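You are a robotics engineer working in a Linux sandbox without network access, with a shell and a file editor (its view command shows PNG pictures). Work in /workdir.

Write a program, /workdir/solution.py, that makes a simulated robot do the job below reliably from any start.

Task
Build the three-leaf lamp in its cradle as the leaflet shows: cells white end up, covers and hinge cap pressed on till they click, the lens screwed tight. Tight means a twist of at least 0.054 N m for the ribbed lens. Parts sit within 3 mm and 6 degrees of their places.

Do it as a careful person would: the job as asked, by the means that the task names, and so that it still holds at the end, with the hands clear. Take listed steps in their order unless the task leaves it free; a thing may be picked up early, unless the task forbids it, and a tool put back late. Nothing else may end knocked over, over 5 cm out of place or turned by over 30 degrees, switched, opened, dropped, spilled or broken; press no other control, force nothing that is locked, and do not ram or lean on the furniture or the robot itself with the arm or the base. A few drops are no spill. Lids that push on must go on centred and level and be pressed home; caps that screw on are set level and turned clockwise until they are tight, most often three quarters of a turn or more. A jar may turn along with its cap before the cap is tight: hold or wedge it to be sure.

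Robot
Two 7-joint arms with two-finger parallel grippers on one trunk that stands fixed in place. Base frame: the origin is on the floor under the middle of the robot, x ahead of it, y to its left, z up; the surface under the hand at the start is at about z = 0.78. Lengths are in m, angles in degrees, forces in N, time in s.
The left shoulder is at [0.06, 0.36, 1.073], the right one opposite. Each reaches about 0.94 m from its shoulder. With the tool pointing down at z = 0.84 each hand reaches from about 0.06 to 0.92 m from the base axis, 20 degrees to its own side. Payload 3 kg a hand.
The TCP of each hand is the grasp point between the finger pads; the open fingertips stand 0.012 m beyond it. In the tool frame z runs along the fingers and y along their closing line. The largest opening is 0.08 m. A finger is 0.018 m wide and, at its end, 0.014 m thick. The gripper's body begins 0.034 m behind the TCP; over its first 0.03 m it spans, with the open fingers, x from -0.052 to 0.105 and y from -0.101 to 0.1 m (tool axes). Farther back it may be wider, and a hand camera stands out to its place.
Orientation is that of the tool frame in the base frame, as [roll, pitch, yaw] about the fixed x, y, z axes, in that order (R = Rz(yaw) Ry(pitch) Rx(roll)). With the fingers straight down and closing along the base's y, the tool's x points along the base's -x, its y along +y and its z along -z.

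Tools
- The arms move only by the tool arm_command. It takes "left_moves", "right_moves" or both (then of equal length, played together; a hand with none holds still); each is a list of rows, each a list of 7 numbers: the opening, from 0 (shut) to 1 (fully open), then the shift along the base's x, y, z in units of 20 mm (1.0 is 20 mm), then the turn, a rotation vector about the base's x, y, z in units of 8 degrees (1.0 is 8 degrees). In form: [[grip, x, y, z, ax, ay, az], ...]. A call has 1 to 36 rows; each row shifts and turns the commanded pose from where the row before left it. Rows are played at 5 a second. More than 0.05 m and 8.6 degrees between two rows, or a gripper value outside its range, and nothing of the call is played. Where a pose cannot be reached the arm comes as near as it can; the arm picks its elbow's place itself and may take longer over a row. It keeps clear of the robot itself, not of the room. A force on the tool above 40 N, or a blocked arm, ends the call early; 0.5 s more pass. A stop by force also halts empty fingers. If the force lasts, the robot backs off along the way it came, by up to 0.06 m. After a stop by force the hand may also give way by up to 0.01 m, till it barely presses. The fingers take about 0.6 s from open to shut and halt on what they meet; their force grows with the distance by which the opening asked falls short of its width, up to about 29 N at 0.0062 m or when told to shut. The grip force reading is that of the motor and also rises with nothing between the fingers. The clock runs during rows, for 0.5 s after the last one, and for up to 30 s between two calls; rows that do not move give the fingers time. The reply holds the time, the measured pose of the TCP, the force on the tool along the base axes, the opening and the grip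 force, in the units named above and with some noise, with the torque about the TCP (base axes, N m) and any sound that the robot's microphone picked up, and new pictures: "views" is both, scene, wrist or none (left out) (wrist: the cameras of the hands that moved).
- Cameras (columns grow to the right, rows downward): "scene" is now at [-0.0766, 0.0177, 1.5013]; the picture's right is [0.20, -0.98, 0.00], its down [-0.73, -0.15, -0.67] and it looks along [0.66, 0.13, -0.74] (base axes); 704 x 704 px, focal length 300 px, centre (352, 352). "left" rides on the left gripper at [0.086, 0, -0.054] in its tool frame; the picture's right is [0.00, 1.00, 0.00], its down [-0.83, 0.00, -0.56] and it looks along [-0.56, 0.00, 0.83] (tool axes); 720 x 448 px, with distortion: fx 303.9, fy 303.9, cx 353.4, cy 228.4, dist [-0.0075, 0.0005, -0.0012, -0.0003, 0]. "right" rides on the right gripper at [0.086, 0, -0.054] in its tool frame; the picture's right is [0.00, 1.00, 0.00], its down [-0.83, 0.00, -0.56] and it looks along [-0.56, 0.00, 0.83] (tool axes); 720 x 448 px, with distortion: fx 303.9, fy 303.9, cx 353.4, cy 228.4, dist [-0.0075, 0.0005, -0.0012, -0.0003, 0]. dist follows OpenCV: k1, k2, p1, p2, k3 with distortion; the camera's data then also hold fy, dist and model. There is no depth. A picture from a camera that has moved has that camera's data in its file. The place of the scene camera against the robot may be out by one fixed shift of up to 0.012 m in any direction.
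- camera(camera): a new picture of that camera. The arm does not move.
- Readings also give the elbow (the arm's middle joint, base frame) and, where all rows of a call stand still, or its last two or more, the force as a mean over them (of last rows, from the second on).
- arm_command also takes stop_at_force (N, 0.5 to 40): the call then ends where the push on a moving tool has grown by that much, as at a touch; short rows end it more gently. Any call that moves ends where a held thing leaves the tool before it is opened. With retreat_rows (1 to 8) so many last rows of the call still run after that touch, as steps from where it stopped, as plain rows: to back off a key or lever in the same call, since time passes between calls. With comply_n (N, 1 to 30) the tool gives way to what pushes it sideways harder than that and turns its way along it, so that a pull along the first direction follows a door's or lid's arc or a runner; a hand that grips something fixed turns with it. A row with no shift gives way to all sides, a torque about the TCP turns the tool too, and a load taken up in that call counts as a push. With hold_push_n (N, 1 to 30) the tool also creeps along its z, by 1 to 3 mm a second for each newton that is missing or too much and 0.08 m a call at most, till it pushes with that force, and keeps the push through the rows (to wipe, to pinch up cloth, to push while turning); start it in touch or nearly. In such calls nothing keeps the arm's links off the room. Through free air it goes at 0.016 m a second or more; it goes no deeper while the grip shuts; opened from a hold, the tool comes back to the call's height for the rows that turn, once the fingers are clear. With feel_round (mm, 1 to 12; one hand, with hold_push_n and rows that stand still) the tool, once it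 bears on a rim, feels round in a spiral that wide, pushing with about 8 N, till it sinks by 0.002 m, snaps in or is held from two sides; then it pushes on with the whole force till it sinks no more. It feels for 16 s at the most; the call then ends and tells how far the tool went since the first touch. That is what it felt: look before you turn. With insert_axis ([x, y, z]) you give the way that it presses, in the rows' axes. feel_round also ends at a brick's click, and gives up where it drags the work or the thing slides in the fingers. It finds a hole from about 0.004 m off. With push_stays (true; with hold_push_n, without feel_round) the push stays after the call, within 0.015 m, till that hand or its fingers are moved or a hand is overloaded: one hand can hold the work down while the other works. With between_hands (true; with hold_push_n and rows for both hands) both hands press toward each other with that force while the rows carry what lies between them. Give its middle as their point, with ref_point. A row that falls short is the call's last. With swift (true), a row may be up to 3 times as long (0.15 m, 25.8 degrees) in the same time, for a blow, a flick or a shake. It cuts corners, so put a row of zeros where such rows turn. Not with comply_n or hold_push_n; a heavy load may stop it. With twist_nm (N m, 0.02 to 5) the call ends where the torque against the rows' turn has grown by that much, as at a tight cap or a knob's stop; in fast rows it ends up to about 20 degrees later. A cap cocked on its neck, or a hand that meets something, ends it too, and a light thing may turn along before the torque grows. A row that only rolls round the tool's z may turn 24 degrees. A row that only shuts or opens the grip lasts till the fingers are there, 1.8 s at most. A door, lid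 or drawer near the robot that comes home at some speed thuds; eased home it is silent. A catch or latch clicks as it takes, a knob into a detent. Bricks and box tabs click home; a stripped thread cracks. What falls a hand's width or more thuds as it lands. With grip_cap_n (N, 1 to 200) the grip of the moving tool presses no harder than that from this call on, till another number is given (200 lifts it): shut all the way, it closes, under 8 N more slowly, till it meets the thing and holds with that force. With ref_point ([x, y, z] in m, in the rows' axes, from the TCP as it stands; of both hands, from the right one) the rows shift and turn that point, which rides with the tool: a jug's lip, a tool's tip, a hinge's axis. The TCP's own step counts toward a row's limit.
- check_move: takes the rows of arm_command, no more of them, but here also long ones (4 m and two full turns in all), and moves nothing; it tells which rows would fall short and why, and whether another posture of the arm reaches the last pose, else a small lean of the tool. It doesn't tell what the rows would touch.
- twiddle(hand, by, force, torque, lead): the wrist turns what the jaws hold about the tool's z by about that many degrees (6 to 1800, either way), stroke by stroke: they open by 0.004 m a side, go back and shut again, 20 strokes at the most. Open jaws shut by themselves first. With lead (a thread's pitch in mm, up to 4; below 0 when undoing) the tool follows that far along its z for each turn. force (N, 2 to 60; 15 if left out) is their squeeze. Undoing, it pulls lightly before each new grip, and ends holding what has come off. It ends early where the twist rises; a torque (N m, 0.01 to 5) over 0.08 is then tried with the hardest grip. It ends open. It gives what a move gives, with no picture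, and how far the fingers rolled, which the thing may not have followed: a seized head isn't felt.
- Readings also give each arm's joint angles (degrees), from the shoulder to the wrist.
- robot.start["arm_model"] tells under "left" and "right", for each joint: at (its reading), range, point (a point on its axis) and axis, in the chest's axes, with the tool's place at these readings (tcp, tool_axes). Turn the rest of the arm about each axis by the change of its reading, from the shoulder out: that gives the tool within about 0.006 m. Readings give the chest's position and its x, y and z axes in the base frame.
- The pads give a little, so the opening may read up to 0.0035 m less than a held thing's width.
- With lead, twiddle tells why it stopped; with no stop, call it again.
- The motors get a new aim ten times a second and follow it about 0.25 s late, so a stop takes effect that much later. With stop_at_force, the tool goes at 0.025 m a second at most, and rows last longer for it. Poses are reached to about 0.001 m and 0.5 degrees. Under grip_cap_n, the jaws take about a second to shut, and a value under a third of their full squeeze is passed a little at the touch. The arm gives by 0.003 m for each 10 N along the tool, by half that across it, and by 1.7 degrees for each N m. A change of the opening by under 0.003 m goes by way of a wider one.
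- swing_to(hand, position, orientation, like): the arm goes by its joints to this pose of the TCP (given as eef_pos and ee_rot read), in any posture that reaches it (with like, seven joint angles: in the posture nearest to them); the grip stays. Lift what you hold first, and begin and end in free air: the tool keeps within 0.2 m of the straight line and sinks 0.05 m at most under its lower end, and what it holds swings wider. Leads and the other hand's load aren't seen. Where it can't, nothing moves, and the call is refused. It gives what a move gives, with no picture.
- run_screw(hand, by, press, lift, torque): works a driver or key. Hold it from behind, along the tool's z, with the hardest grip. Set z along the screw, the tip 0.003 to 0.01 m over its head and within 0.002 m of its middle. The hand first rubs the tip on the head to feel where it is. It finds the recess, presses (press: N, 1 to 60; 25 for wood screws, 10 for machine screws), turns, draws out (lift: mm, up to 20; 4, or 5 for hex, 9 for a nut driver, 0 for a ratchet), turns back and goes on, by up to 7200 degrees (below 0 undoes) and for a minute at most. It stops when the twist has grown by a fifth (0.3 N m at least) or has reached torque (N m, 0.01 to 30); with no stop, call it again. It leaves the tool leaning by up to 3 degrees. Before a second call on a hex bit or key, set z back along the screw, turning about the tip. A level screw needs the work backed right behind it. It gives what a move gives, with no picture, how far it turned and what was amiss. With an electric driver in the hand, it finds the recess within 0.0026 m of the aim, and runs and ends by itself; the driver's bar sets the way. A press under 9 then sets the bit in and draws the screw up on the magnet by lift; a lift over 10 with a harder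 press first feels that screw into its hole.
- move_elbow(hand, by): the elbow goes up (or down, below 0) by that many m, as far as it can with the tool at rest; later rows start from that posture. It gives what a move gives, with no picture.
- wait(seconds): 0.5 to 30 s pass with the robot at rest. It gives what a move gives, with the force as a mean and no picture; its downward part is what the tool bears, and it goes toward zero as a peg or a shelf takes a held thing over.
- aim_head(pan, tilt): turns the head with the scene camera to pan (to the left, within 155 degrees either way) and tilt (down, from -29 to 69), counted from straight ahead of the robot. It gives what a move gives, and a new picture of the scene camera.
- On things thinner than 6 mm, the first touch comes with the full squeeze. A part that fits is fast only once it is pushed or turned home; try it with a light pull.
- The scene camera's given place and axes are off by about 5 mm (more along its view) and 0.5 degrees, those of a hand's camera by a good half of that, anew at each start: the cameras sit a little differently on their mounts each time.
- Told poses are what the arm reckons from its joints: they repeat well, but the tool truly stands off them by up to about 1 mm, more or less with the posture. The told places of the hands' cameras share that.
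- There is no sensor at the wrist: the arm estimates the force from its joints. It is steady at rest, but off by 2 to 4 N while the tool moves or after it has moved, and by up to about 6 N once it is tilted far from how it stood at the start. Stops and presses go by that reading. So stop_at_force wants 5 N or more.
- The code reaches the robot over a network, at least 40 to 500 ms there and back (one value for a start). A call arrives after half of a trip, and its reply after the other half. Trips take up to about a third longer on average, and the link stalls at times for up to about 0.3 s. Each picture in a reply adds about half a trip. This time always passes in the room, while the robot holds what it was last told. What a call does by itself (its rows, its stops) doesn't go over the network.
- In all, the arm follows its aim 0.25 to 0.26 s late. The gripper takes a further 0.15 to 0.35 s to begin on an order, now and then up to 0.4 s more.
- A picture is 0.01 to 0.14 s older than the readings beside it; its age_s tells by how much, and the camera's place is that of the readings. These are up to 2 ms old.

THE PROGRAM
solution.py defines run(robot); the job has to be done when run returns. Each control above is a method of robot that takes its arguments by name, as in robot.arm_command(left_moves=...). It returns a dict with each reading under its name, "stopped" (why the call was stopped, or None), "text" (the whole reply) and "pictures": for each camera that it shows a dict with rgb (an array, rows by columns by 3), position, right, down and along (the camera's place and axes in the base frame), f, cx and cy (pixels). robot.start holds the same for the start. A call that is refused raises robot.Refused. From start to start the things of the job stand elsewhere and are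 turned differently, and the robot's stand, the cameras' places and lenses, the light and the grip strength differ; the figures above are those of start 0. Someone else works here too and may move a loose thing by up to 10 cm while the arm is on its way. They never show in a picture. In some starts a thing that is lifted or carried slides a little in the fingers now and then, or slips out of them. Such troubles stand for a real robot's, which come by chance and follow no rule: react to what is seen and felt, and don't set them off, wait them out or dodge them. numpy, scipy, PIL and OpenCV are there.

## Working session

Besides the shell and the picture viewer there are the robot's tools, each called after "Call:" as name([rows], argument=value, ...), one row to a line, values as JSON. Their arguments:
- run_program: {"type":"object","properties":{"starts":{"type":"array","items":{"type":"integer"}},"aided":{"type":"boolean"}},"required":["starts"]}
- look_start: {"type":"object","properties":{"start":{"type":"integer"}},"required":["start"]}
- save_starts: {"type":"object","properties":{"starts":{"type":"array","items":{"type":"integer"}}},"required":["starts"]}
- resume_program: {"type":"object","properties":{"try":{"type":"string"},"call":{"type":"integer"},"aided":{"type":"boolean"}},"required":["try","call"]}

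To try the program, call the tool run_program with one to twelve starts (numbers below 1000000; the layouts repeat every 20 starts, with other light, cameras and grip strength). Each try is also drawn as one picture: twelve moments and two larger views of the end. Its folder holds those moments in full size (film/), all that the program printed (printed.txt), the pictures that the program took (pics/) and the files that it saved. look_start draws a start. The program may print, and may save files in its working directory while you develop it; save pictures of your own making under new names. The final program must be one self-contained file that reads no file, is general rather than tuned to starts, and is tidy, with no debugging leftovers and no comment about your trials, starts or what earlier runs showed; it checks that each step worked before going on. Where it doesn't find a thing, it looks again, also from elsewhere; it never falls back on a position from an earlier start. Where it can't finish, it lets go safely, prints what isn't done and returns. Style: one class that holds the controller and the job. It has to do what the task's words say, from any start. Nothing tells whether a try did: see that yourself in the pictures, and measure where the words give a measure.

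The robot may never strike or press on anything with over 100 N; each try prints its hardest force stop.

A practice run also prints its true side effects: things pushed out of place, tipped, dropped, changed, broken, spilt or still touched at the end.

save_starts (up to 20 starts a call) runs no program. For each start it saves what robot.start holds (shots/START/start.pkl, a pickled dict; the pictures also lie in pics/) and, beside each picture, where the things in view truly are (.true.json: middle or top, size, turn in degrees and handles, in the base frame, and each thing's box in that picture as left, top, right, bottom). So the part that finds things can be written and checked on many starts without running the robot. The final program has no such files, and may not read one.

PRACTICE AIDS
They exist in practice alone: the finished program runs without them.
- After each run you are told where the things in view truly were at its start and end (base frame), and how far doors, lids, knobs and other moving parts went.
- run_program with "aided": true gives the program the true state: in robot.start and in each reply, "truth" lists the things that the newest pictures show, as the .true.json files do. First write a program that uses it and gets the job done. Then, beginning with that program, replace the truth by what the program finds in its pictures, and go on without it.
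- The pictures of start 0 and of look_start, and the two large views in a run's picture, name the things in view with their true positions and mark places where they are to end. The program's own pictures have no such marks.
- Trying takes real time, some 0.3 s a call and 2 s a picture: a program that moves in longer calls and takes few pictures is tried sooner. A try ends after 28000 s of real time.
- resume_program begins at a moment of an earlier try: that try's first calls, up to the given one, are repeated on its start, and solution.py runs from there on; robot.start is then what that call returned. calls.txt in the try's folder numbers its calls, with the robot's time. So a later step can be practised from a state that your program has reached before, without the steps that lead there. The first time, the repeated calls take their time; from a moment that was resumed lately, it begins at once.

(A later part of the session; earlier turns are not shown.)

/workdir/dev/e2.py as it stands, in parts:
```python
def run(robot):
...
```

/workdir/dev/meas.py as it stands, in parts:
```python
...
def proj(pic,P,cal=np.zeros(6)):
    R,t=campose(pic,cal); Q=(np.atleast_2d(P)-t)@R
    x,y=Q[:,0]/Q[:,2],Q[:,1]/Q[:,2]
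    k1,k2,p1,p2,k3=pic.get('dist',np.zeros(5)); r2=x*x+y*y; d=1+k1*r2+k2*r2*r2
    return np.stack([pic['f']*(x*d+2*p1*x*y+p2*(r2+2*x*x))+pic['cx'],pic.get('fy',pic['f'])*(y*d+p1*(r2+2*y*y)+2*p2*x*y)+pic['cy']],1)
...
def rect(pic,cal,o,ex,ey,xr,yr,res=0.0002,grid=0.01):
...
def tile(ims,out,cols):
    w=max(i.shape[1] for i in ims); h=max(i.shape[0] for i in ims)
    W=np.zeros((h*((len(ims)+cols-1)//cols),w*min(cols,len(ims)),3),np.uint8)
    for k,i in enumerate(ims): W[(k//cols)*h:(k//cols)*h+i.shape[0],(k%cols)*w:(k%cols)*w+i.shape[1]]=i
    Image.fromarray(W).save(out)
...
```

Call:
run_program(starts=[20,23,28,39,37,24], aided=true)

```text
start 20: the program ran to its end; ended at 69 s after 53 calls; force stops 0; side effects: none; picture: runs/012_start20/film.png
truly, at the start (base frame, m): orange hub middle [0.7, 0.494, 0.817], turned 157.0 degrees; purple cell middle [0.453, 0.395, 0.813], turned -90.0 degrees; grey leaf middle [0.413, 0.555, 0.786], turned 17.0 degrees; light strip middle [0.447, -0.055, 0.8], turned -90.0 degrees; purple cell middle [0.453, 0.35, 0.813], turned -90.0 degrees; grey leaf middle [0.524, 0.558, 0.791], turned -87.0 degrees; light strip middle [0.525, -0.055, 0.8], turned -90.0 degrees; purple cell middle [0.498, 0.291, 0.813], turned -51.0 degrees; grey leaf middle [0.603, 0.465, 0.794], turned 90.0 degrees; light strip middle [0.603, -0.055, 0.8], turned -90.0 degrees; opal cover middle [0.69, -0.121, 0.786], turned 56.0 degrees; opal cover middle [0.448, -0.157, 0.794], turned 54.0 degrees; opal cover middle [0.586, -0.308, 0.786], turned 34.0 degrees; orange hinge cap middle [0.593, 0.246, 0.801], turned -90.0 degrees; ribbed lens middle [0.593, 0.058, 0.801], turned -90.0 degrees; green press button middle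 [0.796, -0.191, 0.857], slid to -0.0 (shut 0.0, open 0.005)
truly, at the end (base frame, m): orange hub middle [0.7, 0.494, 0.817], turned 157.0 degrees; purple cell middle [0.453, 0.395, 0.813], turned -90.0 degrees; grey leaf middle [0.413, 0.555, 0.786], turned 17.0 degrees; light strip middle [0.447, -0.055, 0.8], turned -90.0 degrees; purple cell middle [0.453, 0.35, 0.813], turned -90.0 degrees; grey leaf middle [0.524, 0.558, 0.791], turned -87.0 degrees; light strip middle [0.525, -0.055, 0.8], turned -90.0 degrees; purple cell middle [0.498, 0.291, 0.813], turned -51.0 degrees; grey leaf middle [0.603, 0.465, 0.794], turned 90.0 degrees; light strip middle [0.603, -0.055, 0.8], turned -90.0 degrees; opal cover middle [0.69, -0.121, 0.786], turned 56.0 degrees; opal cover middle [0.448, -0.157, 0.794], turned 54.0 degrees; opal cover middle [0.586, -0.308, 0.786], turned 34.0 degrees; orange hinge cap middle [0.593, 0.246, 0.801], turned -90.0 degrees; ribbed lens middle [0.593, 0.058, 0.801], turned -90.0 degrees; battery middle [0.438, -0.481, 0.793], turned -4.0 degrees
truly, parts that move: green press button slides from 0 (shut) to 5 (open) mm: -0 at the start, -0 to -0 on the way, -0 at the end; battery lead turns from 0 (shut) to 110 (open) degrees: -0 at the start, -0 to -0 on the way, -0 at the end
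hand l 20.1 [0.4509, 0.1506, 0.9644] [179.8, 0.1, -179.8] F [-1.9, 0.3, -1.7] T [0.07, -0.2, 0.04] w 0.04 0.0 []
hand l 21.8 [0.4509, 0.1506, 0.9644] [179.8, 0.1, -179.8] F [-2.1, 0.5, -1.3] T [0.03, -0.2, 0.05] w 0.0 34.4 []
hand l 23.9 [0.4509, 0.1506, 0.9644] [179.9, 0.1, -179.8] F [-2.4, 0.5, -0.2] T [0.0, -0.21, 0.06] w 0.0799 0.0 []
hand r 54.6 [0.4516, 0.15, 0.9638] [-179.9, -0.1, -179.9] F [0.5, -0.2, 2.3] T [-0.04, 0.05, 0.03] w 0.04 0.1 []
hand r 56.3 [0.4516, 0.15, 0.9638] [-179.9, -0.1, -179.9] F [0.1, -0.3, 2.6] T [-0.02, 0.01, 0.03] w 0.0 34.6 []
hand r 58.2 [0.4516, 0.15, 0.9638] [-179.9, -0.1, -179.9] F [0.2, -0.1, 2.5] T [-0.05, 0.04, 0.04] w 0.0799 0.0 []

start 23: the program ran to its end; ended at 76 s after 59 calls; force stops 0; side effects: none; picture: runs/012_start23/film.png
truly, at the start (base frame, m): orange hub middle [0.596, 0.239, 0.825], turned 175.0 degrees; purple cell middle [0.503, 0.295, 0.813], turned -90.0 degrees; grey leaf middle [0.497, 0.365, 0.794], turned 90.0 degrees; light strip middle [0.497, -0.155, 0.8], turned -90.0 degrees; purple cell middle [0.48, 0.242, 0.813], turned -78.0 degrees; grey leaf middle [0.63, 0.442, 0.793], turned -68.0 degrees; light strip middle [0.575, -0.155, 0.8], turned -90.0 degrees; purple cell middle [0.721, 0.052, 0.801], turned 180.0 degrees; grey leaf middle [0.769, 0.37, 0.787], turned -105.0 degrees; light strip middle [0.653, -0.155, 0.8], turned -90.0 degrees; opal cover middle [0.459, -0.32, 0.794], turned 101.0 degrees; opal cover middle [0.571, -0.309, 0.794], turned 47.0 degrees; opal cover middle [0.718, -0.271, 0.791], turned -108.0 degrees; orange hinge cap middle [0.643, 0.146, 0.801], turned -90.0 degrees; ribbed lens middle [0.643, -0.042, 0.801], turned -90.0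 degrees; lamp cradle middle [0.572, 0.05, 0.825], turned -90.0 degrees
truly, at the end (base frame, m): orange hub middle [0.596, 0.239, 0.825], turned 175.0 degrees; purple cell middle [0.503, 0.295, 0.813], turned -90.0 degrees; grey leaf middle [0.497, 0.365, 0.794], turned 90.0 degrees; light strip middle [0.497, -0.155, 0.8], turned -90.0 degrees; purple cell middle [0.48, 0.242, 0.813], turned -78.0 degrees; grey leaf middle [0.63, 0.442, 0.793], turned -68.0 degrees; light strip middle [0.575, -0.155, 0.8], turned -90.0 degrees; purple cell middle [0.721, 0.052, 0.801], turned 180.0 degrees; grey leaf middle [0.769, 0.37, 0.787], turned -105.0 degrees; light strip middle [0.653, -0.155, 0.8], turned -90.0 degrees; opal cover middle [0.459, -0.32, 0.794], turned 101.0 degrees; opal cover middle [0.571, -0.309, 0.794], turned 47.0 degrees; opal cover middle [0.718, -0.271, 0.791], turned -108.0 degrees; orange hinge cap middle [0.643, 0.146, 0.801], turned -90.0 degrees; ribbed lens middle [0.643, -0.042, 0.801], turned -90.0 degrees; battery middle [0.488, -0.581, 0.793], turned -4.0 degrees
truly, parts that move: battery lead turns from 0 (shut) to 110 (open) degrees: -0 at the start, -0 to -0 on the way, -0 at the end; green press button slides from 0 (shut) to 5 (open) mm: -0 at the start, -0 to -0 on the way, -0 at the end
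hand l 20.5 [0.5012, 0.0497, 0.9642] [-179.9, 0.1, -179.7] F [-0.2, 1.0, 1.2] T [-0.16, -0.13, -0.02] w 0.0399 0.0 []
hand l 22.3 [0.5012, 0.0497, 0.9642] [-179.9, 0.1, -179.7] F [-0.3, 1.1, 1.3] T [-0.21, -0.13, -0.01] w 0.0 16.8 []
hand l 24.3 [0.5012, 0.0497, 0.9642] [-179.9, 0.1, -179.7] F [-0.3, 1.3, 1.2] T [-0.23, -0.12, 0.02] w 0.0797 0.0 []
hand r 59.9 [0.5012, 0.05, 0.9645] [180.0, 0.2, 179.8] F [-0.6, -1.0, -0.8] T [0.05, -0.15, -0.02] w 0.0399 0.0 []
hand r 61.7 [0.5012, 0.05, 0.9645] [180.0, 0.2, 179.8] F [-0.2, -1.0, -1.0] T [0.07, -0.09, 0.0] w 0.0 17.3 []
hand r 63.7 [0.5012, 0.05, 0.9645] [180.0, 0.2, 179.8] F [-0.5, -0.9, -1.0] T [0.04, -0.11, 0.0] w 0.0801 0.1 []

start 28: the program ran to its end; ended at 65 s after 57 calls; force stops 0; side effects: none; picture: runs/012_start28/film.png
truly, at the start (base frame, m): orange hub middle [0.763, 0.326, 0.817], turned 73.0 degrees; purple cell middle [0.457, 0.465, 0.787], turned 178.0 degrees; grey leaf middle [0.497, 0.365, 0.794], turned 90.0 degrees; light strip middle [0.497, -0.155, 0.8], turned -90.0 degrees; purple cell middle [0.503, 0.25, 0.813], turned -90.0 degrees; grey leaf middle [0.577, 0.404, 0.794], turned -67.0 degrees; light strip middle [0.575, -0.155, 0.8], turned -90.0 degrees; purple cell middle [0.503, 0.205, 0.813], turned -90.0 degrees; grey leaf middle [0.701, 0.478, 0.786], turned -69.0 degrees; light strip middle [0.653, -0.155, 0.8], turned -90.0 degrees; opal cover middle [0.51, -0.255, 0.794], turned -163.0 degrees; opal cover middle [0.496, -0.397, 0.786], turned -159.0 degrees; opal cover middle [0.687, -0.386, 0.786], turned -30.0 degrees; orange hinge cap middle [0.643, 0.146, 0.801], turned -90.0 degrees; ribbed lens middle [0.748, -0.211, 0.793], turned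 -153.0 degrees; lamp cradle middle [0.572, 0.05, 0.825], turned -90.0 degrees
truly, at the end (base frame, m): orange hub middle [0.763, 0.326, 0.817], turned 73.0 degrees; purple cell middle [0.457, 0.465, 0.787], turned 178.0 degrees; grey leaf middle [0.497, 0.365, 0.794], turned 90.0 degrees; light strip middle [0.497, -0.155, 0.8], turned -90.0 degrees; purple cell middle [0.503, 0.25, 0.813], turned -90.0 degrees; grey leaf middle [0.577, 0.404, 0.794], turned -67.0 degrees; light strip middle [0.575, -0.155, 0.8], turned -90.0 degrees; purple cell middle [0.503, 0.205, 0.813], turned -90.0 degrees; grey leaf middle [0.701, 0.478, 0.786], turned -69.0 degrees; light strip middle [0.653, -0.155, 0.8], turned -90.0 degrees; opal cover middle [0.51, -0.255, 0.794], turned -163.0 degrees; opal cover middle [0.496, -0.397, 0.786], turned -159.0 degrees; opal cover middle [0.687, -0.386, 0.786], turned -30.0 degrees; orange hinge cap middle [0.643, 0.146, 0.801], turned -90.0 degrees; ribbed lens middle [0.748, -0.211, 0.793], turned -153.0 degrees; battery middle [0.488, -0.58, 0.793], turned -4.0 degrees
truly, parts that move: battery lead turns from 0 (shut) to 110 (open) degrees: -0 at the start, -0 to -0 on the way, 0 at the end; green press button slides from 0 (shut) to 5 (open) mm: -0 at the start, -0 to -0 on the way, -0 at the end
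hand l 18.4 [0.5004, 0.049, 0.9643] [-179.9, 0.1, 180.0] F [-0.9, -0.6, -1.2] T [0.06, 0.01, 0.02] w 0.04 0.1 []
hand l 19.9 [0.5004, 0.049, 0.9642] [-179.9, 0.1, 180.0] F [-0.9, -0.7, -1.3] T [0.03, 0.01, 0.03] w 0.0 29.2 []
hand l 21.5 [0.5004, 0.049, 0.9642] [-179.9, 0.1, 180.0] F [-0.8, -0.6, -1.1] T [0.01, -0.02, 0.02] w 0.08 0.1 []
hand r 51.6 [0.5013, 0.0496, 0.9649] [179.7, 0.0, -179.9] F [0.4, 0.8, 0.7] T [-0.11, -0.01, -0.15] w 0.04 0.0 []
hand r 53.3 [0.5013, 0.0496, 0.9649] [179.7, 0.0, -179.9] F [0.7, 0.8, 0.4] T [-0.09, 0.04, -0.14] w 0.0 29.8 []
hand r 55.1 [0.5013, 0.0496, 0.9649] [179.7, 0.0, -179.9] F [0.7, 0.7, 0.3] T [-0.08, 0.03, -0.13] w 0.08 0.0 []

start 39: the program ran to its end; ended at 71 s after 57 calls; force stops 0; side effects: none; picture: runs/012_start39/film.png
truly, at the start (base frame, m): orange hub middle [0.822, 0.226, 0.805], turned -88.0 degrees; purple cell middle [0.553, 0.195, 0.813], turned -90.0 degrees; grey leaf middle [0.539, 0.323, 0.794], turned -153.0 degrees; light strip middle [0.547, -0.255, 0.8], turned -90.0 degrees; purple cell middle [0.553, 0.15, 0.813], turned -90.0 degrees; grey leaf middle [0.625, 0.265, 0.794], turned 90.0 degrees; light strip middle [0.625, -0.255, 0.8], turned -90.0 degrees; purple cell middle [0.553, 0.105, 0.813], turned -90.0 degrees; grey leaf middle [0.732, 0.347, 0.792], turned 43.0 degrees; light strip middle [0.703, -0.255, 0.8], turned -90.0 degrees; opal cover middle [0.582, -0.418, 0.794], turned 69.0 degrees; opal cover middle [0.795, -0.405, 0.787], turned -61.0 degrees; opal cover middle [0.711, -0.356, 0.794], turned 90.0 degrees; orange hinge cap middle [0.693, 0.046, 0.801], turned -90.0 degrees; ribbed lens middle [0.693, -0.142, 0.801], turned -90.0 degrees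; lamp cradle middle [0.622, -0.05, 0.825], turned -90.0 degrees
truly, at the end (base frame, m): orange hub middle [0.822, 0.226, 0.805], turned -88.0 degrees; purple cell middle [0.553, 0.195, 0.813], turned -90.0 degrees; grey leaf middle [0.539, 0.323, 0.794], turned -153.0 degrees; light strip middle [0.547, -0.255, 0.8], turned -90.0 degrees; purple cell middle [0.553, 0.15, 0.813], turned -90.0 degrees; grey leaf middle [0.625, 0.265, 0.794], turned 90.0 degrees; light strip middle [0.625, -0.255, 0.8], turned -90.0 degrees; purple cell middle [0.553, 0.105, 0.813], turned -90.0 degrees; grey leaf middle [0.732, 0.347, 0.792], turned 43.0 degrees; light strip middle [0.703, -0.255, 0.8], turned -90.0 degrees; opal cover middle [0.582, -0.418, 0.794], turned 69.0 degrees; opal cover middle [0.795, -0.405, 0.787], turned -61.0 degrees; opal cover middle [0.711, -0.356, 0.794], turned 90.0 degrees; orange hinge cap middle [0.693, 0.046, 0.801], turned -90.0 degrees; ribbed lens middle [0.693, -0.142, 0.801], turned -90.0 degrees; battery middle [0.538, -0.681, 0.793], turned -4.0 degrees
truly, parts that move: battery lead turns from 0 (shut) to 110 (open) degrees: -0 at the start, -0 to -0 on the way, -0 at the end; green press button slides from 0 (shut) to 5 (open) mm: -0 at the start, -0 to -0 on the way, -0 at the end
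hand l 19.0 [0.551, -0.05, 0.9645] [-179.9, 0.2, 179.8] F [-2.1, 0.8, -3.2] T [0.11, -0.05, -0.1] w 0.04 0.0 []
hand l 20.7 [0.5511, -0.05, 0.9645] [-179.9, 0.2, 179.8] F [-2.1, 0.7, -3.4] T [0.1, -0.07, -0.11] w 0.0 32.4 []
hand l 22.6 [0.5511, -0.05, 0.9645] [-179.9, 0.2, 179.8] F [-2.1, 0.5, -3.5] T [0.09, -0.06, -0.12] w 0.0797 0.0 []
hand r 55.5 [0.5511, -0.0508, 0.9645] [179.9, 0.1, 180.0] F [-0.9, 0.9, 0.1] T [0.05, -0.17, 0.15] w 0.04 0.0 []
hand r 57.2 [0.5511, -0.0508, 0.9645] [179.9, 0.1, 180.0] F [-1.0, 0.7, 0.1] T [0.07, -0.15, 0.17] w 0.0 32.5 []
hand r 59.3 [0.5511, -0.0507, 0.9645] [179.9, 0.1, 180.0] F [-0.9, 0.7, 0.0] T [0.04, -0.11, 0.18] w 0.0799 0.0 []

start 37: the program ran to its end; ended at 73 s after 57 calls; force stops 0; side effects: none; picture: runs/012_start37/film.png
truly, at the start (base frame, m): orange hub middle [0.592, 0.227, 0.825], turned -4.0 degrees; purple cell middle [0.662, 0.27, 0.813], turned -85.0 degrees; grey leaf middle [0.608, 0.356, 0.791], turned -165.0 degrees; light strip middle [0.597, -0.255, 0.8], turned -90.0 degrees; purple cell middle [0.603, 0.15, 0.813], turned -90.0 degrees; grey leaf middle [0.865, 0.293, 0.787], turned 116.0 degrees; light strip middle [0.675, -0.255, 0.8], turned -90.0 degrees; purple cell middle [0.82, -0.028, 0.801], turned -58.0 degrees; grey leaf middle [0.728, 0.392, 0.786], turned 11.0 degrees; light strip middle [0.753, -0.255, 0.8], turned -90.0 degrees; opal cover middle [0.563, -0.44, 0.793], turned 119.0 degrees; opal cover middle [0.754, -0.457, 0.791], turned -108.0 degrees; opal cover middle [0.543, -0.233, 0.791], turned 96.0 degrees; orange hinge cap middle [0.743, 0.046, 0.801], turned -90.0 degrees; ribbed lens middle [0.743, -0.142, 0.801], turned -90.0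 degrees; lamp cradle middle [0.672, -0.05, 0.825], turned -90.0 degrees
truly, at the end (base frame, m): orange hub middle [0.592, 0.227, 0.825], turned -4.0 degrees; purple cell middle [0.662, 0.27, 0.813], turned -85.0 degrees; grey leaf middle [0.608, 0.356, 0.791], turned -165.0 degrees; light strip middle [0.597, -0.255, 0.8], turned -90.0 degrees; purple cell middle [0.603, 0.15, 0.813], turned -90.0 degrees; grey leaf middle [0.865, 0.293, 0.787], turned 116.0 degrees; light strip middle [0.675, -0.255, 0.8], turned -90.0 degrees; purple cell middle [0.82, -0.028, 0.801], turned -58.0 degrees; grey leaf middle [0.728, 0.392, 0.786], turned 11.0 degrees; light strip middle [0.753, -0.255, 0.8], turned -90.0 degrees; opal cover middle [0.563, -0.44, 0.793], turned 119.0 degrees; opal cover middle [0.754, -0.457, 0.791], turned -108.0 degrees; opal cover middle [0.543, -0.233, 0.791], turned 96.0 degrees; orange hinge cap middle [0.743, 0.046, 0.801], turned -90.0 degrees; ribbed lens middle [0.743, -0.142, 0.801], turned -90.0 degrees; battery middle [0.588, -0.68, 0.793], turned -4.0 degrees
truly, parts that move: battery lead turns from 0 (shut) to 110 (open) degrees: -0 at the start, -0 to -0 on the way, -0 at the end
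hand l 19.4 [0.6011, -0.0493, 0.964] [180.0, 0.1, 179.9] F [0.9, 1.5, 0.1] T [-0.1, 0.09, 0.12] w 0.04 0.0 []
hand l 21.1 [0.601, -0.0492, 0.9643] [180.0, 0.1, 179.9] F [0.3, 0.4, 0.3] T [-0.05, 0.0, 0.09] w 0.0 20.9 []
hand l 23.3 [0.601, -0.0492, 0.9643] [180.0, 0.1, 179.9] F [0.7, 0.5, 0.8] T [-0.04, 0.03, 0.09] w 0.08 0.2 []
hand r 58.5 [0.601, -0.0507, 0.9641] [-179.9, 0.2, 179.9] F [1.6, -0.9, -0.2] T [0.22, 0.15, -0.05] w 0.04 0.1 []
hand r 60.2 [0.601, -0.0507, 0.9641] [-179.9, 0.2, 179.9] F [1.6, -0.9, -0.2] T [0.21, 0.13, -0.04] w 0.0 21.0 []
hand r 62.1 [0.601, -0.0507, 0.9641] [-179.9, 0.2, 179.9] F [1.3, -1.2, -0.6] T [0.24, 0.1, -0.05] w 0.08 0.1 []

start 24: the program ran to its end; ended at 81 s after 57 calls; force stops 0; side effects: none; picture: runs/012_start24/film.png
truly, at the start (base frame, m): orange hub middle [0.628, 0.16, 0.825], turned -86.0 degrees; purple cell middle [0.637, 0.25, 0.813], turned -156.0 degrees; grey leaf middle [0.497, 0.315, 0.793], turned -74.0 degrees; light strip middle [0.547, -0.255, 0.8], turned -90.0 degrees; purple cell middle [0.553, 0.15, 0.813], turned -90.0 degrees; grey leaf middle [0.657, 0.387, 0.786], turned 2.0 degrees; light strip middle [0.625, -0.255, 0.8], turned -90.0 degrees; purple cell middle [0.553, 0.105, 0.813], turned -90.0 degrees; grey leaf middle [0.773, 0.304, 0.792], turned -41.0 degrees; light strip middle [0.703, -0.255, 0.8], turned -90.0 degrees; opal cover middle [0.57, -0.505, 0.786], turned 150.0 degrees; opal cover middle [0.714, -0.351, 0.794], turned 87.0 degrees; opal cover middle [0.747, -0.444, 0.791], turned 166.0 degrees; orange hinge cap middle [0.693, 0.046, 0.801], turned -90.0 degrees; ribbed lens middle [0.521, -0.372, 0.801], turned -60.0 degrees; lamp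 cradle middle [0.622, -0.05, 0.825], turned -90.0 degrees
truly, at the end (base frame, m): orange hub middle [0.628, 0.16, 0.825], turned -86.0 degrees; purple cell middle [0.637, 0.25, 0.813], turned -156.0 degrees; grey leaf middle [0.497, 0.315, 0.793], turned -74.0 degrees; light strip middle [0.547, -0.255, 0.8], turned -90.0 degrees; purple cell middle [0.553, 0.15, 0.813], turned -90.0 degrees; grey leaf middle [0.657, 0.387, 0.786], turned 2.0 degrees; light strip middle [0.625, -0.255, 0.8], turned -90.0 degrees; purple cell middle [0.553, 0.105, 0.813], turned -90.0 degrees; grey leaf middle [0.773, 0.304, 0.792], turned -41.0 degrees; light strip middle [0.703, -0.255, 0.8], turned -90.0 degrees; opal cover middle [0.57, -0.505, 0.786], turned 150.0 degrees; opal cover middle [0.714, -0.351, 0.794], turned 87.0 degrees; opal cover middle [0.747, -0.444, 0.791], turned 166.0 degrees; orange hinge cap middle [0.693, 0.046, 0.801], turned -90.0 degrees; ribbed lens middle [0.521, -0.372, 0.801], turned -60.0 degrees; battery middle [0.538, -0.68, 0.793], turned -4.0 degrees
truly, parts that move: battery lead turns from 0 (shut) to 110 (open) degrees: -0 at the start, -0 to -0 on the way, -0 at the end; green press button slides from 0 (shut) to 5 (open) mm: -0 at the start, -0 to -0 on the way, -0 at the end
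hand l 21.7 [0.5504, -0.0504, 0.9647] [179.9, 0.1, -179.8] F [-0.4, -1.5, 0.1] T [0.03, -0.15, -0.02] w 0.04 0.0 []
hand l 23.7 [0.5504, -0.0504, 0.9647] [179.9, 0.1, -179.8] F [-0.5, -1.4, 0.2] T [0.01, -0.15, 0.01] w 0.0 30.4 []
hand l 26.0 [0.5504, -0.0504, 0.9647] [179.9, 0.1, -179.8] F [-0.5, -0.7, 0.3] T [-0.08, -0.14, 0.02] w 0.08 0.0 []
hand r 62.8 [0.5504, -0.0501, 0.9645] [-179.8, 0.2, 179.9] F [0.9, -0.6, 0.1] T [0.37, 0.29, 0.01] w 0.04 0.1 []
hand r 65.0 [0.5504, -0.0501, 0.9645] [-179.8, 0.2, 179.9] F [0.8, -1.1, 0.0] T [0.56, 0.24, -0.06] w 0.0 30.7 []
hand r 67.3 [0.5505, -0.0501, 0.9645] [-179.8, 0.2, 179.9] F [0.4, 0.2, -0.1] T [0.33, 0.17, 0.02] w 0.0797 0.0 []
```

```bash
ls /workdir/runs
```

```text
002_start0
003_start0
004_start12
005_start12
006_start12
007_start12
008_start12
009_start12
010_start12
011_start12
012_start20
012_start23
012_start24
012_start28
012_start37
012_start39
```

```bash
cd /workdir; cat > dev/data.py <<'E'
import pickle,cv2,glob,numpy as np
def load(run):
    if not run.startswith('/'): run='/workdir/runs/'+run
    S=pickle.load(open(run+'/shots.pkl','rb'))
    for s in S:
        if s['pic']['rgb'].ndim<3: s['pic']['rgb']=cv2.imdecode(s['pic']['rgb'],1)
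    return S
E
python3 - <<'E'
import sys; sys.path.insert(0,'dev')
from data import load
from meas import tile
ims=[]
for r in (20,23,28,39,37,24):
    S=load(f'012_start{r}')
    i=[k for k,s in enumerate(S) if s['name']=='survey']
    ims+= [S[i[0]]['pic']['rgb'],S[i[2]]['pic']['rgb']]
tile(ims[:8],'v/a.png',2)
E
```

```text
(no output)
```

View /workdir/v/a.png

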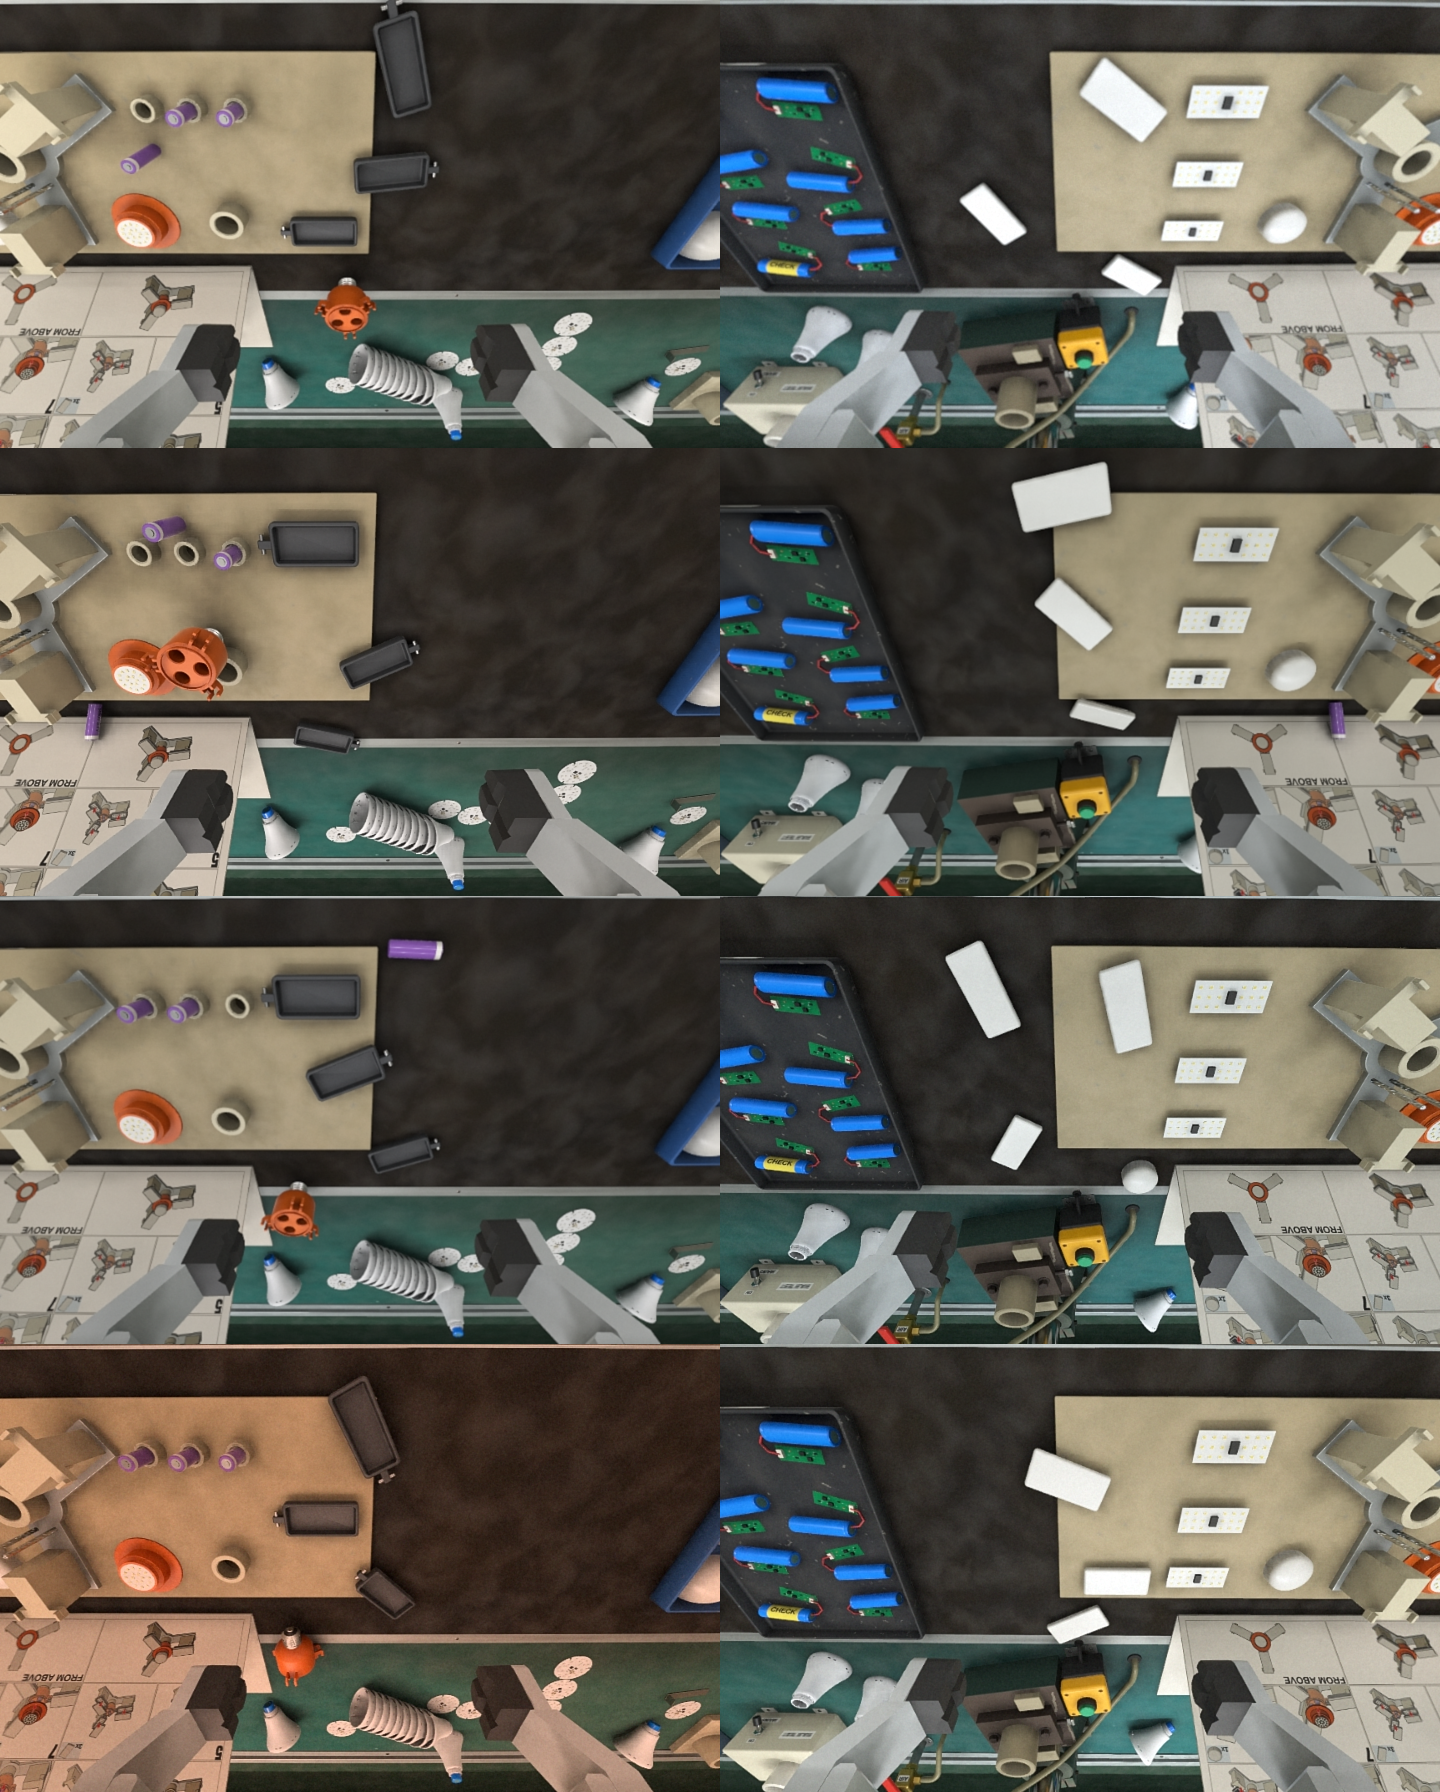

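```bash
cd /workdir; cat dev/ba.py; python3 - <<'E'
import sys; sys.path.insert(0,'dev')
from data import load
from meas import *
for r in (20,23,28,39,37,24):
    S=load(f'012_start{r}')
    for h in('left','right'):
        out=[]
        for s in S:
            if s['hand']!=h or s['name']=='fingers': continue
            P=np.array([[x,y,0.788] for x in np.linspace(-0.08,0.11,8) for y in np.linspace(-.36,.36,25)])+s['S']
            uv=proj(s['pic'],P).round().astype(int); ok=(uv[:,0]>0)&(uv[:,0]<719)&(uv[:,1]>0)&(uv[:,1]<300)
            c=np.median(s['pic']['rgb'][uv[ok,1],uv[ok,0]],0)
            uv=proj(s['pic'],np.array(s['state'][h+'_eef_pos'])+np.array([[0.009,.06,-.016],[0.009,-.06,-.016]])@np.array([[-1,0,0],[0,1,0],[0,0,-1]])).round().astype(int)
            f=s['pic']['rgb'][uv[:,1].clip(0,447),uv[:,0].clip(0,719)].mean(0)
            out.append('%d,%d,%d|%d,%d,%d'%(*c,*f))
        print(r,h[0],*[out[i] for i in (0,1,2,5,6,7)])
E
```

```text
from meas import *
S=[s for s in load(sys.argv[1]) if s['name'] in ('cradle','hub','cap','pre','cal')]
out={}
for hand in ('left','right'):
    V=[s['pic'] for s in S if s['hand']==hand]
    sift=cv2.SIFT_create(contrastThreshold=0.02,enable_precise_upscale=True)
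    m=np.full((448,720),255,np.uint8); m[300:]=0
    F=[sift.detectAndCompute(cv2.cvtColor(p['rgb'],cv2.COLOR_RGB2GRAY),m) for p in V]
    M=[]
    for i in range(len(V)):
        for j in range(i):
            if np.linalg.norm(V[i]['position']-V[j]['position'])<0.03: continue
            mm=[a for a,b in cv2.BFMatcher().knnMatch(F[i][1],F[j][1],k=2) if a.distance<0.7*b.distance]
            if len(mm)<3: continue
            a=np.array([F[i][0][x.queryIdx].pt for x in mm]); b=np.array([F[j][0][x.trainIdx].pt for x in mm])
            M.append([i,j,a,b])
    def res(x,M,split=False):
        r=[]
        for i,j,a,b in M:
            t1,d1=rays(V[i],a,x[:6]*1e-3);t2,d2=rays(V[j],b,x[:6]*1e-3)
            n=np.cross(d1,d2); s=np.linalg.norm(n,axis=1); n/=s[:,None]
            l1=np.einsum('ij,ij->i',np.cross(t2-t1,d2),n)/s; l2=np.einsum('ij,ij->i',np.cross(t2-t1,d1),n)/s
            e=(n@(t2-t1))/np.hypot(l1,l2)*304
            if split: e[(l1<0.05)|(l2<0.05)|(l1>0.6)]=99
            r.append(e)
        return r if split else np.concatenate(r+[x*0.01])
    x=np.zeros(6)
    for th in (8,3,1.5):
        K=[[i,j,a[abs(e)<th],b[abs(e)<th]] for (i,j,a,b),e in zip(M,res(x,M,True)) if (abs(e)<th).sum()>2]
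        f=least_squares(res,x,args=(K,),loss='cauchy',f_scale=0.5); x=f.x
        print(hand,len(K),len(f.fun),np.round(x,2),np.median(abs(f.fun)),np.round(np.sqrt(np.diag(np.linalg.inv(f.jac.T@f.jac)))*.5,2))
    out[hand]=x*1e-3
pickle.dump(out,open(sys.argv[2],'wb'))Traceback (most recent call last):
  File "<stdin>", line 12, in <module>
IndexError: too many indices for array: array is 1-dimensional, but 2 were indexed
```

```bash
cd /workdir; python3 - <<'E'
import sys; sys.path.insert(0,'dev')
from meas import *
from data import load
for r in (20,23,28,39,37,24):
    S=load(f'012_start{r}')
    for h in('left','right'):
        out=[]
        for s in S:
            if s['hand']!=h or s['name']=='fingers': continue
            P=np.array([[x,y,0.788] for x in np.linspace(-0.08,0.11,8) for y in np.linspace(-.36,.36,25)])+s['S']
            uv=proj(s['pic'],P).round().astype(int); ok=(uv[:,0]>0)&(uv[:,0]<719)&(uv[:,1]>0)&(uv[:,1]<300)
            c=np.median(s['pic']['rgb'][uv[ok,1],uv[ok,0]],0)
            R=Rot.from_euler('xyz',s['state'][h+'_ee_rot'],degrees=True).as_matrix()
            uv=proj(s['pic'],np.array(s['state'][h+'_eef_pos'])+np.array([[0.0,.056,-.014],[0.0,-.056,-.014]])@R.T).round().astype(int)
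            f=s['pic']['rgb'][uv[:,1].clip(0,447),uv[:,0].clip(0,719)].mean(0)
            out.append('%d,%d,%d|%d,%d,%d'%(*c,*f))
        print(r,h[0],*[out[i] for i in (0,1,2,5,6,7)])
# finger close-ups, rectified on the plane x=+9mm of the tool
S=pickle.load(open('runs/004_start12/shots.pkl','rb')); cal=pickle.load(open('dev/cal12.pkl','rb'))['left']
s=S[0]; h='left'; R=Rot.from_euler('xyz',s['state'][h+'_ee_rot'],degrees=True).as_matrix(); p=np.array(s['state'][h+'_eef_pos'])
print(s['hand'],s['state'][h+'_width'], (s['pic']['position']-p)@R, np.array([s['pic']['right'],s['pic']['down'],s['pic']['along']])@R)
ims=[]
for sg in (1,-1):
    ims.append(rect(s['pic'],cal,p+R[:,0]*0.009,R[:,1]*sg,R[:,2],(0.03,0.075),(-0.025,0.018),0.00008,0.005))
    ims.append(rect(s['pic'],cal,p+R[:,2]*-0.005,R[:,1]*sg,R[:,0],(0.03,0.075),(-0.022,0.021),0.00008,0.005))
tile([np.clip(i*1.5,0,255).astype(np.uint8) for i in ims],'v/a.png',2)
E
```

```text
20 l 171,154,121|140,140,135 166,148,117|141,141,136 169,153,120|139,138,132 172,156,122|140,139,133 169,145,112|127,128,122 167,152,122|138,138,133
20 r 183,173,143|103,109,108 159,149,122|92,98,97 167,155,129|101,104,101 162,150,125|102,104,102 171,162,134|92,95,94 186,174,145|98,103,102
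23 l 154,132,103|153,152,147 157,135,108|155,153,149 149,131,104|139,137,133 162,143,114|152,150,145 152,127,101|152,149,146 150,134,106|151,149,145
23 r 157,147,119|134,139,136 164,149,121|151,156,155 147,137,109|132,135,132 141,129,104|124,127,124 167,157,127|156,160,159 163,153,123|145,149,147
28 l 152,138,112|127,129,126 168,153,123|146,148,147 173,158,126|144,145,141 156,142,114|130,130,127 166,152,122|120,121,117 145,132,107|141,143,140
28 r 162,154,126|115,120,118 143,135,110|110,116,115 158,149,120|120,125,122 152,142,115|116,120,116 164,158,127|124,129,127 145,137,113|112,117,116
39 l 171,124,88|141,112,95 213,154,109|180,145,124 213,156,110|157,124,103 209,153,109|154,123,103 216,158,112|164,134,113 199,147,103|162,129,110
39 r 178,165,134|124,127,122 181,167,134|141,144,141 184,170,138|133,134,128 186,170,138|135,138,132 172,159,129|123,126,122 182,169,136|125,128,122
37 l 153,138,111|92,95,93 154,140,113|99,102,99 137,127,101|88,90,87 145,134,107|93,95,93 137,124,100|86,89,86 149,133,107|93,94,92
37 r 156,145,117|117,122,119 155,143,115|112,113,110 147,135,108|116,117,115 145,132,106|111,113,111 150,140,113|131,133,130 148,138,111|119,121,119
24 l 146,128,105|115,117,116 139,126,102|115,118,118 136,123,100|99,99,97 147,132,108|105,107,104 160,145,117|131,133,133 148,126,107|120,124,123
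24 r 161,150,119|107,112,107 168,155,124|117,120,117 154,138,109|111,112,107 156,140,111|106,110,103 166,156,124|112,115,111 154,143,114|107,110,108
right 0.0799 [-0.02491282 -0.45104417  0.0879    ] [[-3.94532502e-03  9.99994637e-01 -9.00000000e-04]
 [-8.27894550e-01 -3.84495370e-03 -5.60800000e-01]
 [-5.60798448e-01 -1.37877954e-03  8.27900000e-01]]
```

View /workdir/v/a.png

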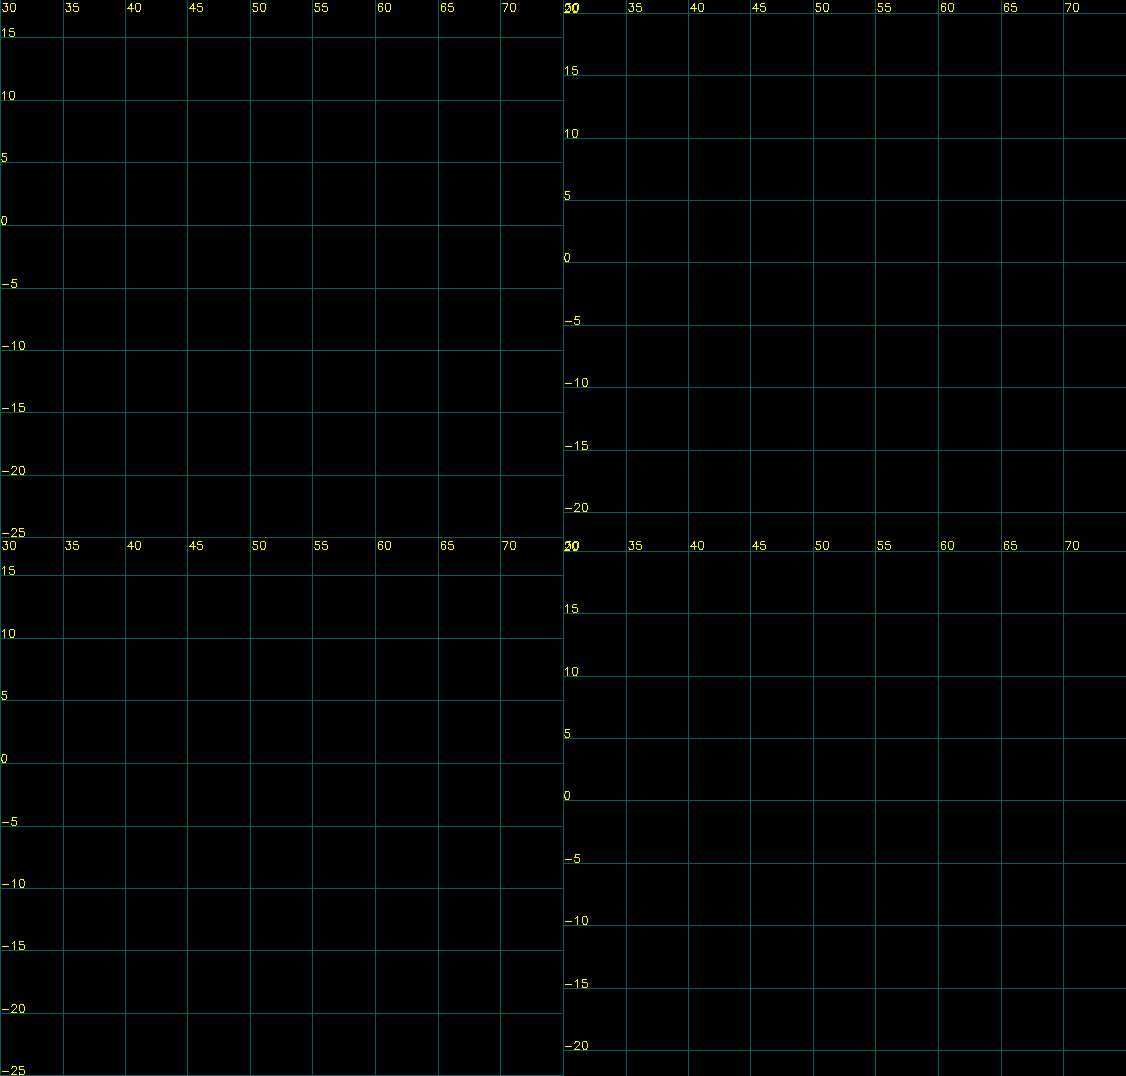

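```bash
cd /workdir; python3 - <<'E'
import sys; sys.path.insert(0,'dev')
from meas import *
S=pickle.load(open('runs/004_start12/shots.pkl','rb')); cal=pickle.load(open('dev/cal12.pkl','rb'))['left']
s=[s for s in S if s['hand']=='left'][3]; h='left'; R=Rot.from_euler('xyz',s['state'][h+'_ee_rot'],degrees=True).as_matrix(); p=np.array(s['state'][h+'_eef_pos'])
print(s['hand'],s['state'][h+'_width'], (s['pic']['position']-p)@R, np.array([s['pic']['right'],s['pic']['down'],s['pic']['along']])@R)
ims=[]
for sg in (1,-1):
    ims.append(rect(s['pic'],cal,p+R[:,0]*0.009,R[:,1]*sg,R[:,2],(0.03,0.075),(-0.025,0.018),0.00008,0.005))
    ims.append(rect(s['pic'],cal,p+R[:,2]*-0.005,R[:,1]*sg,R[:,0],(0.03,0.075),(-0.022,0.021),0.00008,0.005))
tile([np.clip(i*1.5,0,255).astype(np.uint8) for i in ims],'v/a.png',2)
from data import load
for r in (20,23,28,39,37,24):
  for s in load(f'012_start{r}'):
    if s['name']=='fingers' and s['state'][s['hand']+'_width']>0.07:
        h=s['hand']; R=Rot.from_euler('xyz',s['state'][h+'_ee_rot'],degrees=True).as_matrix(); p=np.array(s['state'][h+'_eef_pos'])
        Rc=R.T@np.array([s['pic']['right'],s['pic']['down'],s['pic']['along']]).T
        print(r,h,((s['pic']['position']-p)@R*1000).round(1),Rot.from_matrix(Rc).as_euler('xyz',degrees=True).round(2),s['pic']['f'],s['pic']['fy'],s['pic']['cx'],s['pic']['cy'],s['pic']['dist'])
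E
```

```text
left 0.0799 [ 0.08601042 -0.00029652 -0.0546508 ] [[-1.80759432e-03  1.00007062e+00 -1.51396649e-04]
 [-8.27136865e-01 -1.59116966e-03 -5.62060864e-01]
 [-5.62100700e-01 -9.58254931e-04  8.27081897e-01]]
20 left [ 86.8  -0.4 -54.5] [-34.23   0.14  89.88] 303.9 303.9 353.4 228.4 [-0.0075  0.0005 -0.0012 -0.0003  0.    ]
20 right [ 86.6   1.  -53.9] [-34.2    0.14  89.96] 303.9 303.9 353.4 228.4 [-0.0075  0.0005 -0.0012 -0.0003  0.    ]
23 left [ 85.9  -0.1 -54.6] [-3.42e+01  3.00e-02  9.00e+01] 303.9 303.9 353.4 228.4 [-0.0075  0.0005 -0.0012 -0.0003  0.    ]
23 right [ 86.8  -0.7 -53.7] [-3.425e+01  6.000e-02  9.002e+01] 303.9 303.9 353.4 228.4 [-0.0075  0.0005 -0.0012 -0.0003  0.    ]
28 left [ 86.5   0.5 -54.3] [-3.422e+01 -7.000e-02  8.996e+01] 303.9 303.9 353.4 228.4 [-0.0075  0.0005 -0.0012 -0.0003  0.    ]
28 right [ 85.3   0.5 -53.5] [-34.25  -0.09  89.89] 303.9 303.9 353.4 228.4 [-0.0075  0.0005 -0.0012 -0.0003  0.    ]
39 left [ 85.6   0.2 -54.6] [-3.415e+01 -6.000e-02  8.997e+01] 303.9 303.9 353.4 228.4 [-0.0075  0.0005 -0.0012 -0.0003  0.    ]
39 right [ 86.7  -0.6 -53.7] [-3.419e+01 -1.000e-02  9.001e+01] 303.9 303.9 353.4 228.4 [-0.0075  0.0005 -0.0012 -0.0003  0.    ]
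37 left [ 86.    0.  -54.7] [-3.429e+01 -3.000e-02  8.990e+01] 303.9 303.9 353.4 228.4 [-0.0075  0.0005 -0.0012 -0.0003  0.    ]
37 right [ 86.2  -0.8 -53.8] [-34.25  -0.1   89.94] 303.9 303.9 353.4 228.4 [-0.0075  0.0005 -0.0012 -0.0003  0.    ]
24 left [ 86.4  -0.5 -54.6] [-3.426e+01  5.000e-02  9.004e+01] 303.9 303.9 353.4 228.4 [-0.0075  0.0005 -0.0012 -0.0003  0.    ]
24 right [ 87.4   0.2 -53.7] [-3.426e+01  3.000e-02  9.007e+01] 303.9 303.9 353.4 228.4 [-0.0075  0.0005 -0.0012 -0.0003  0.    ]
```

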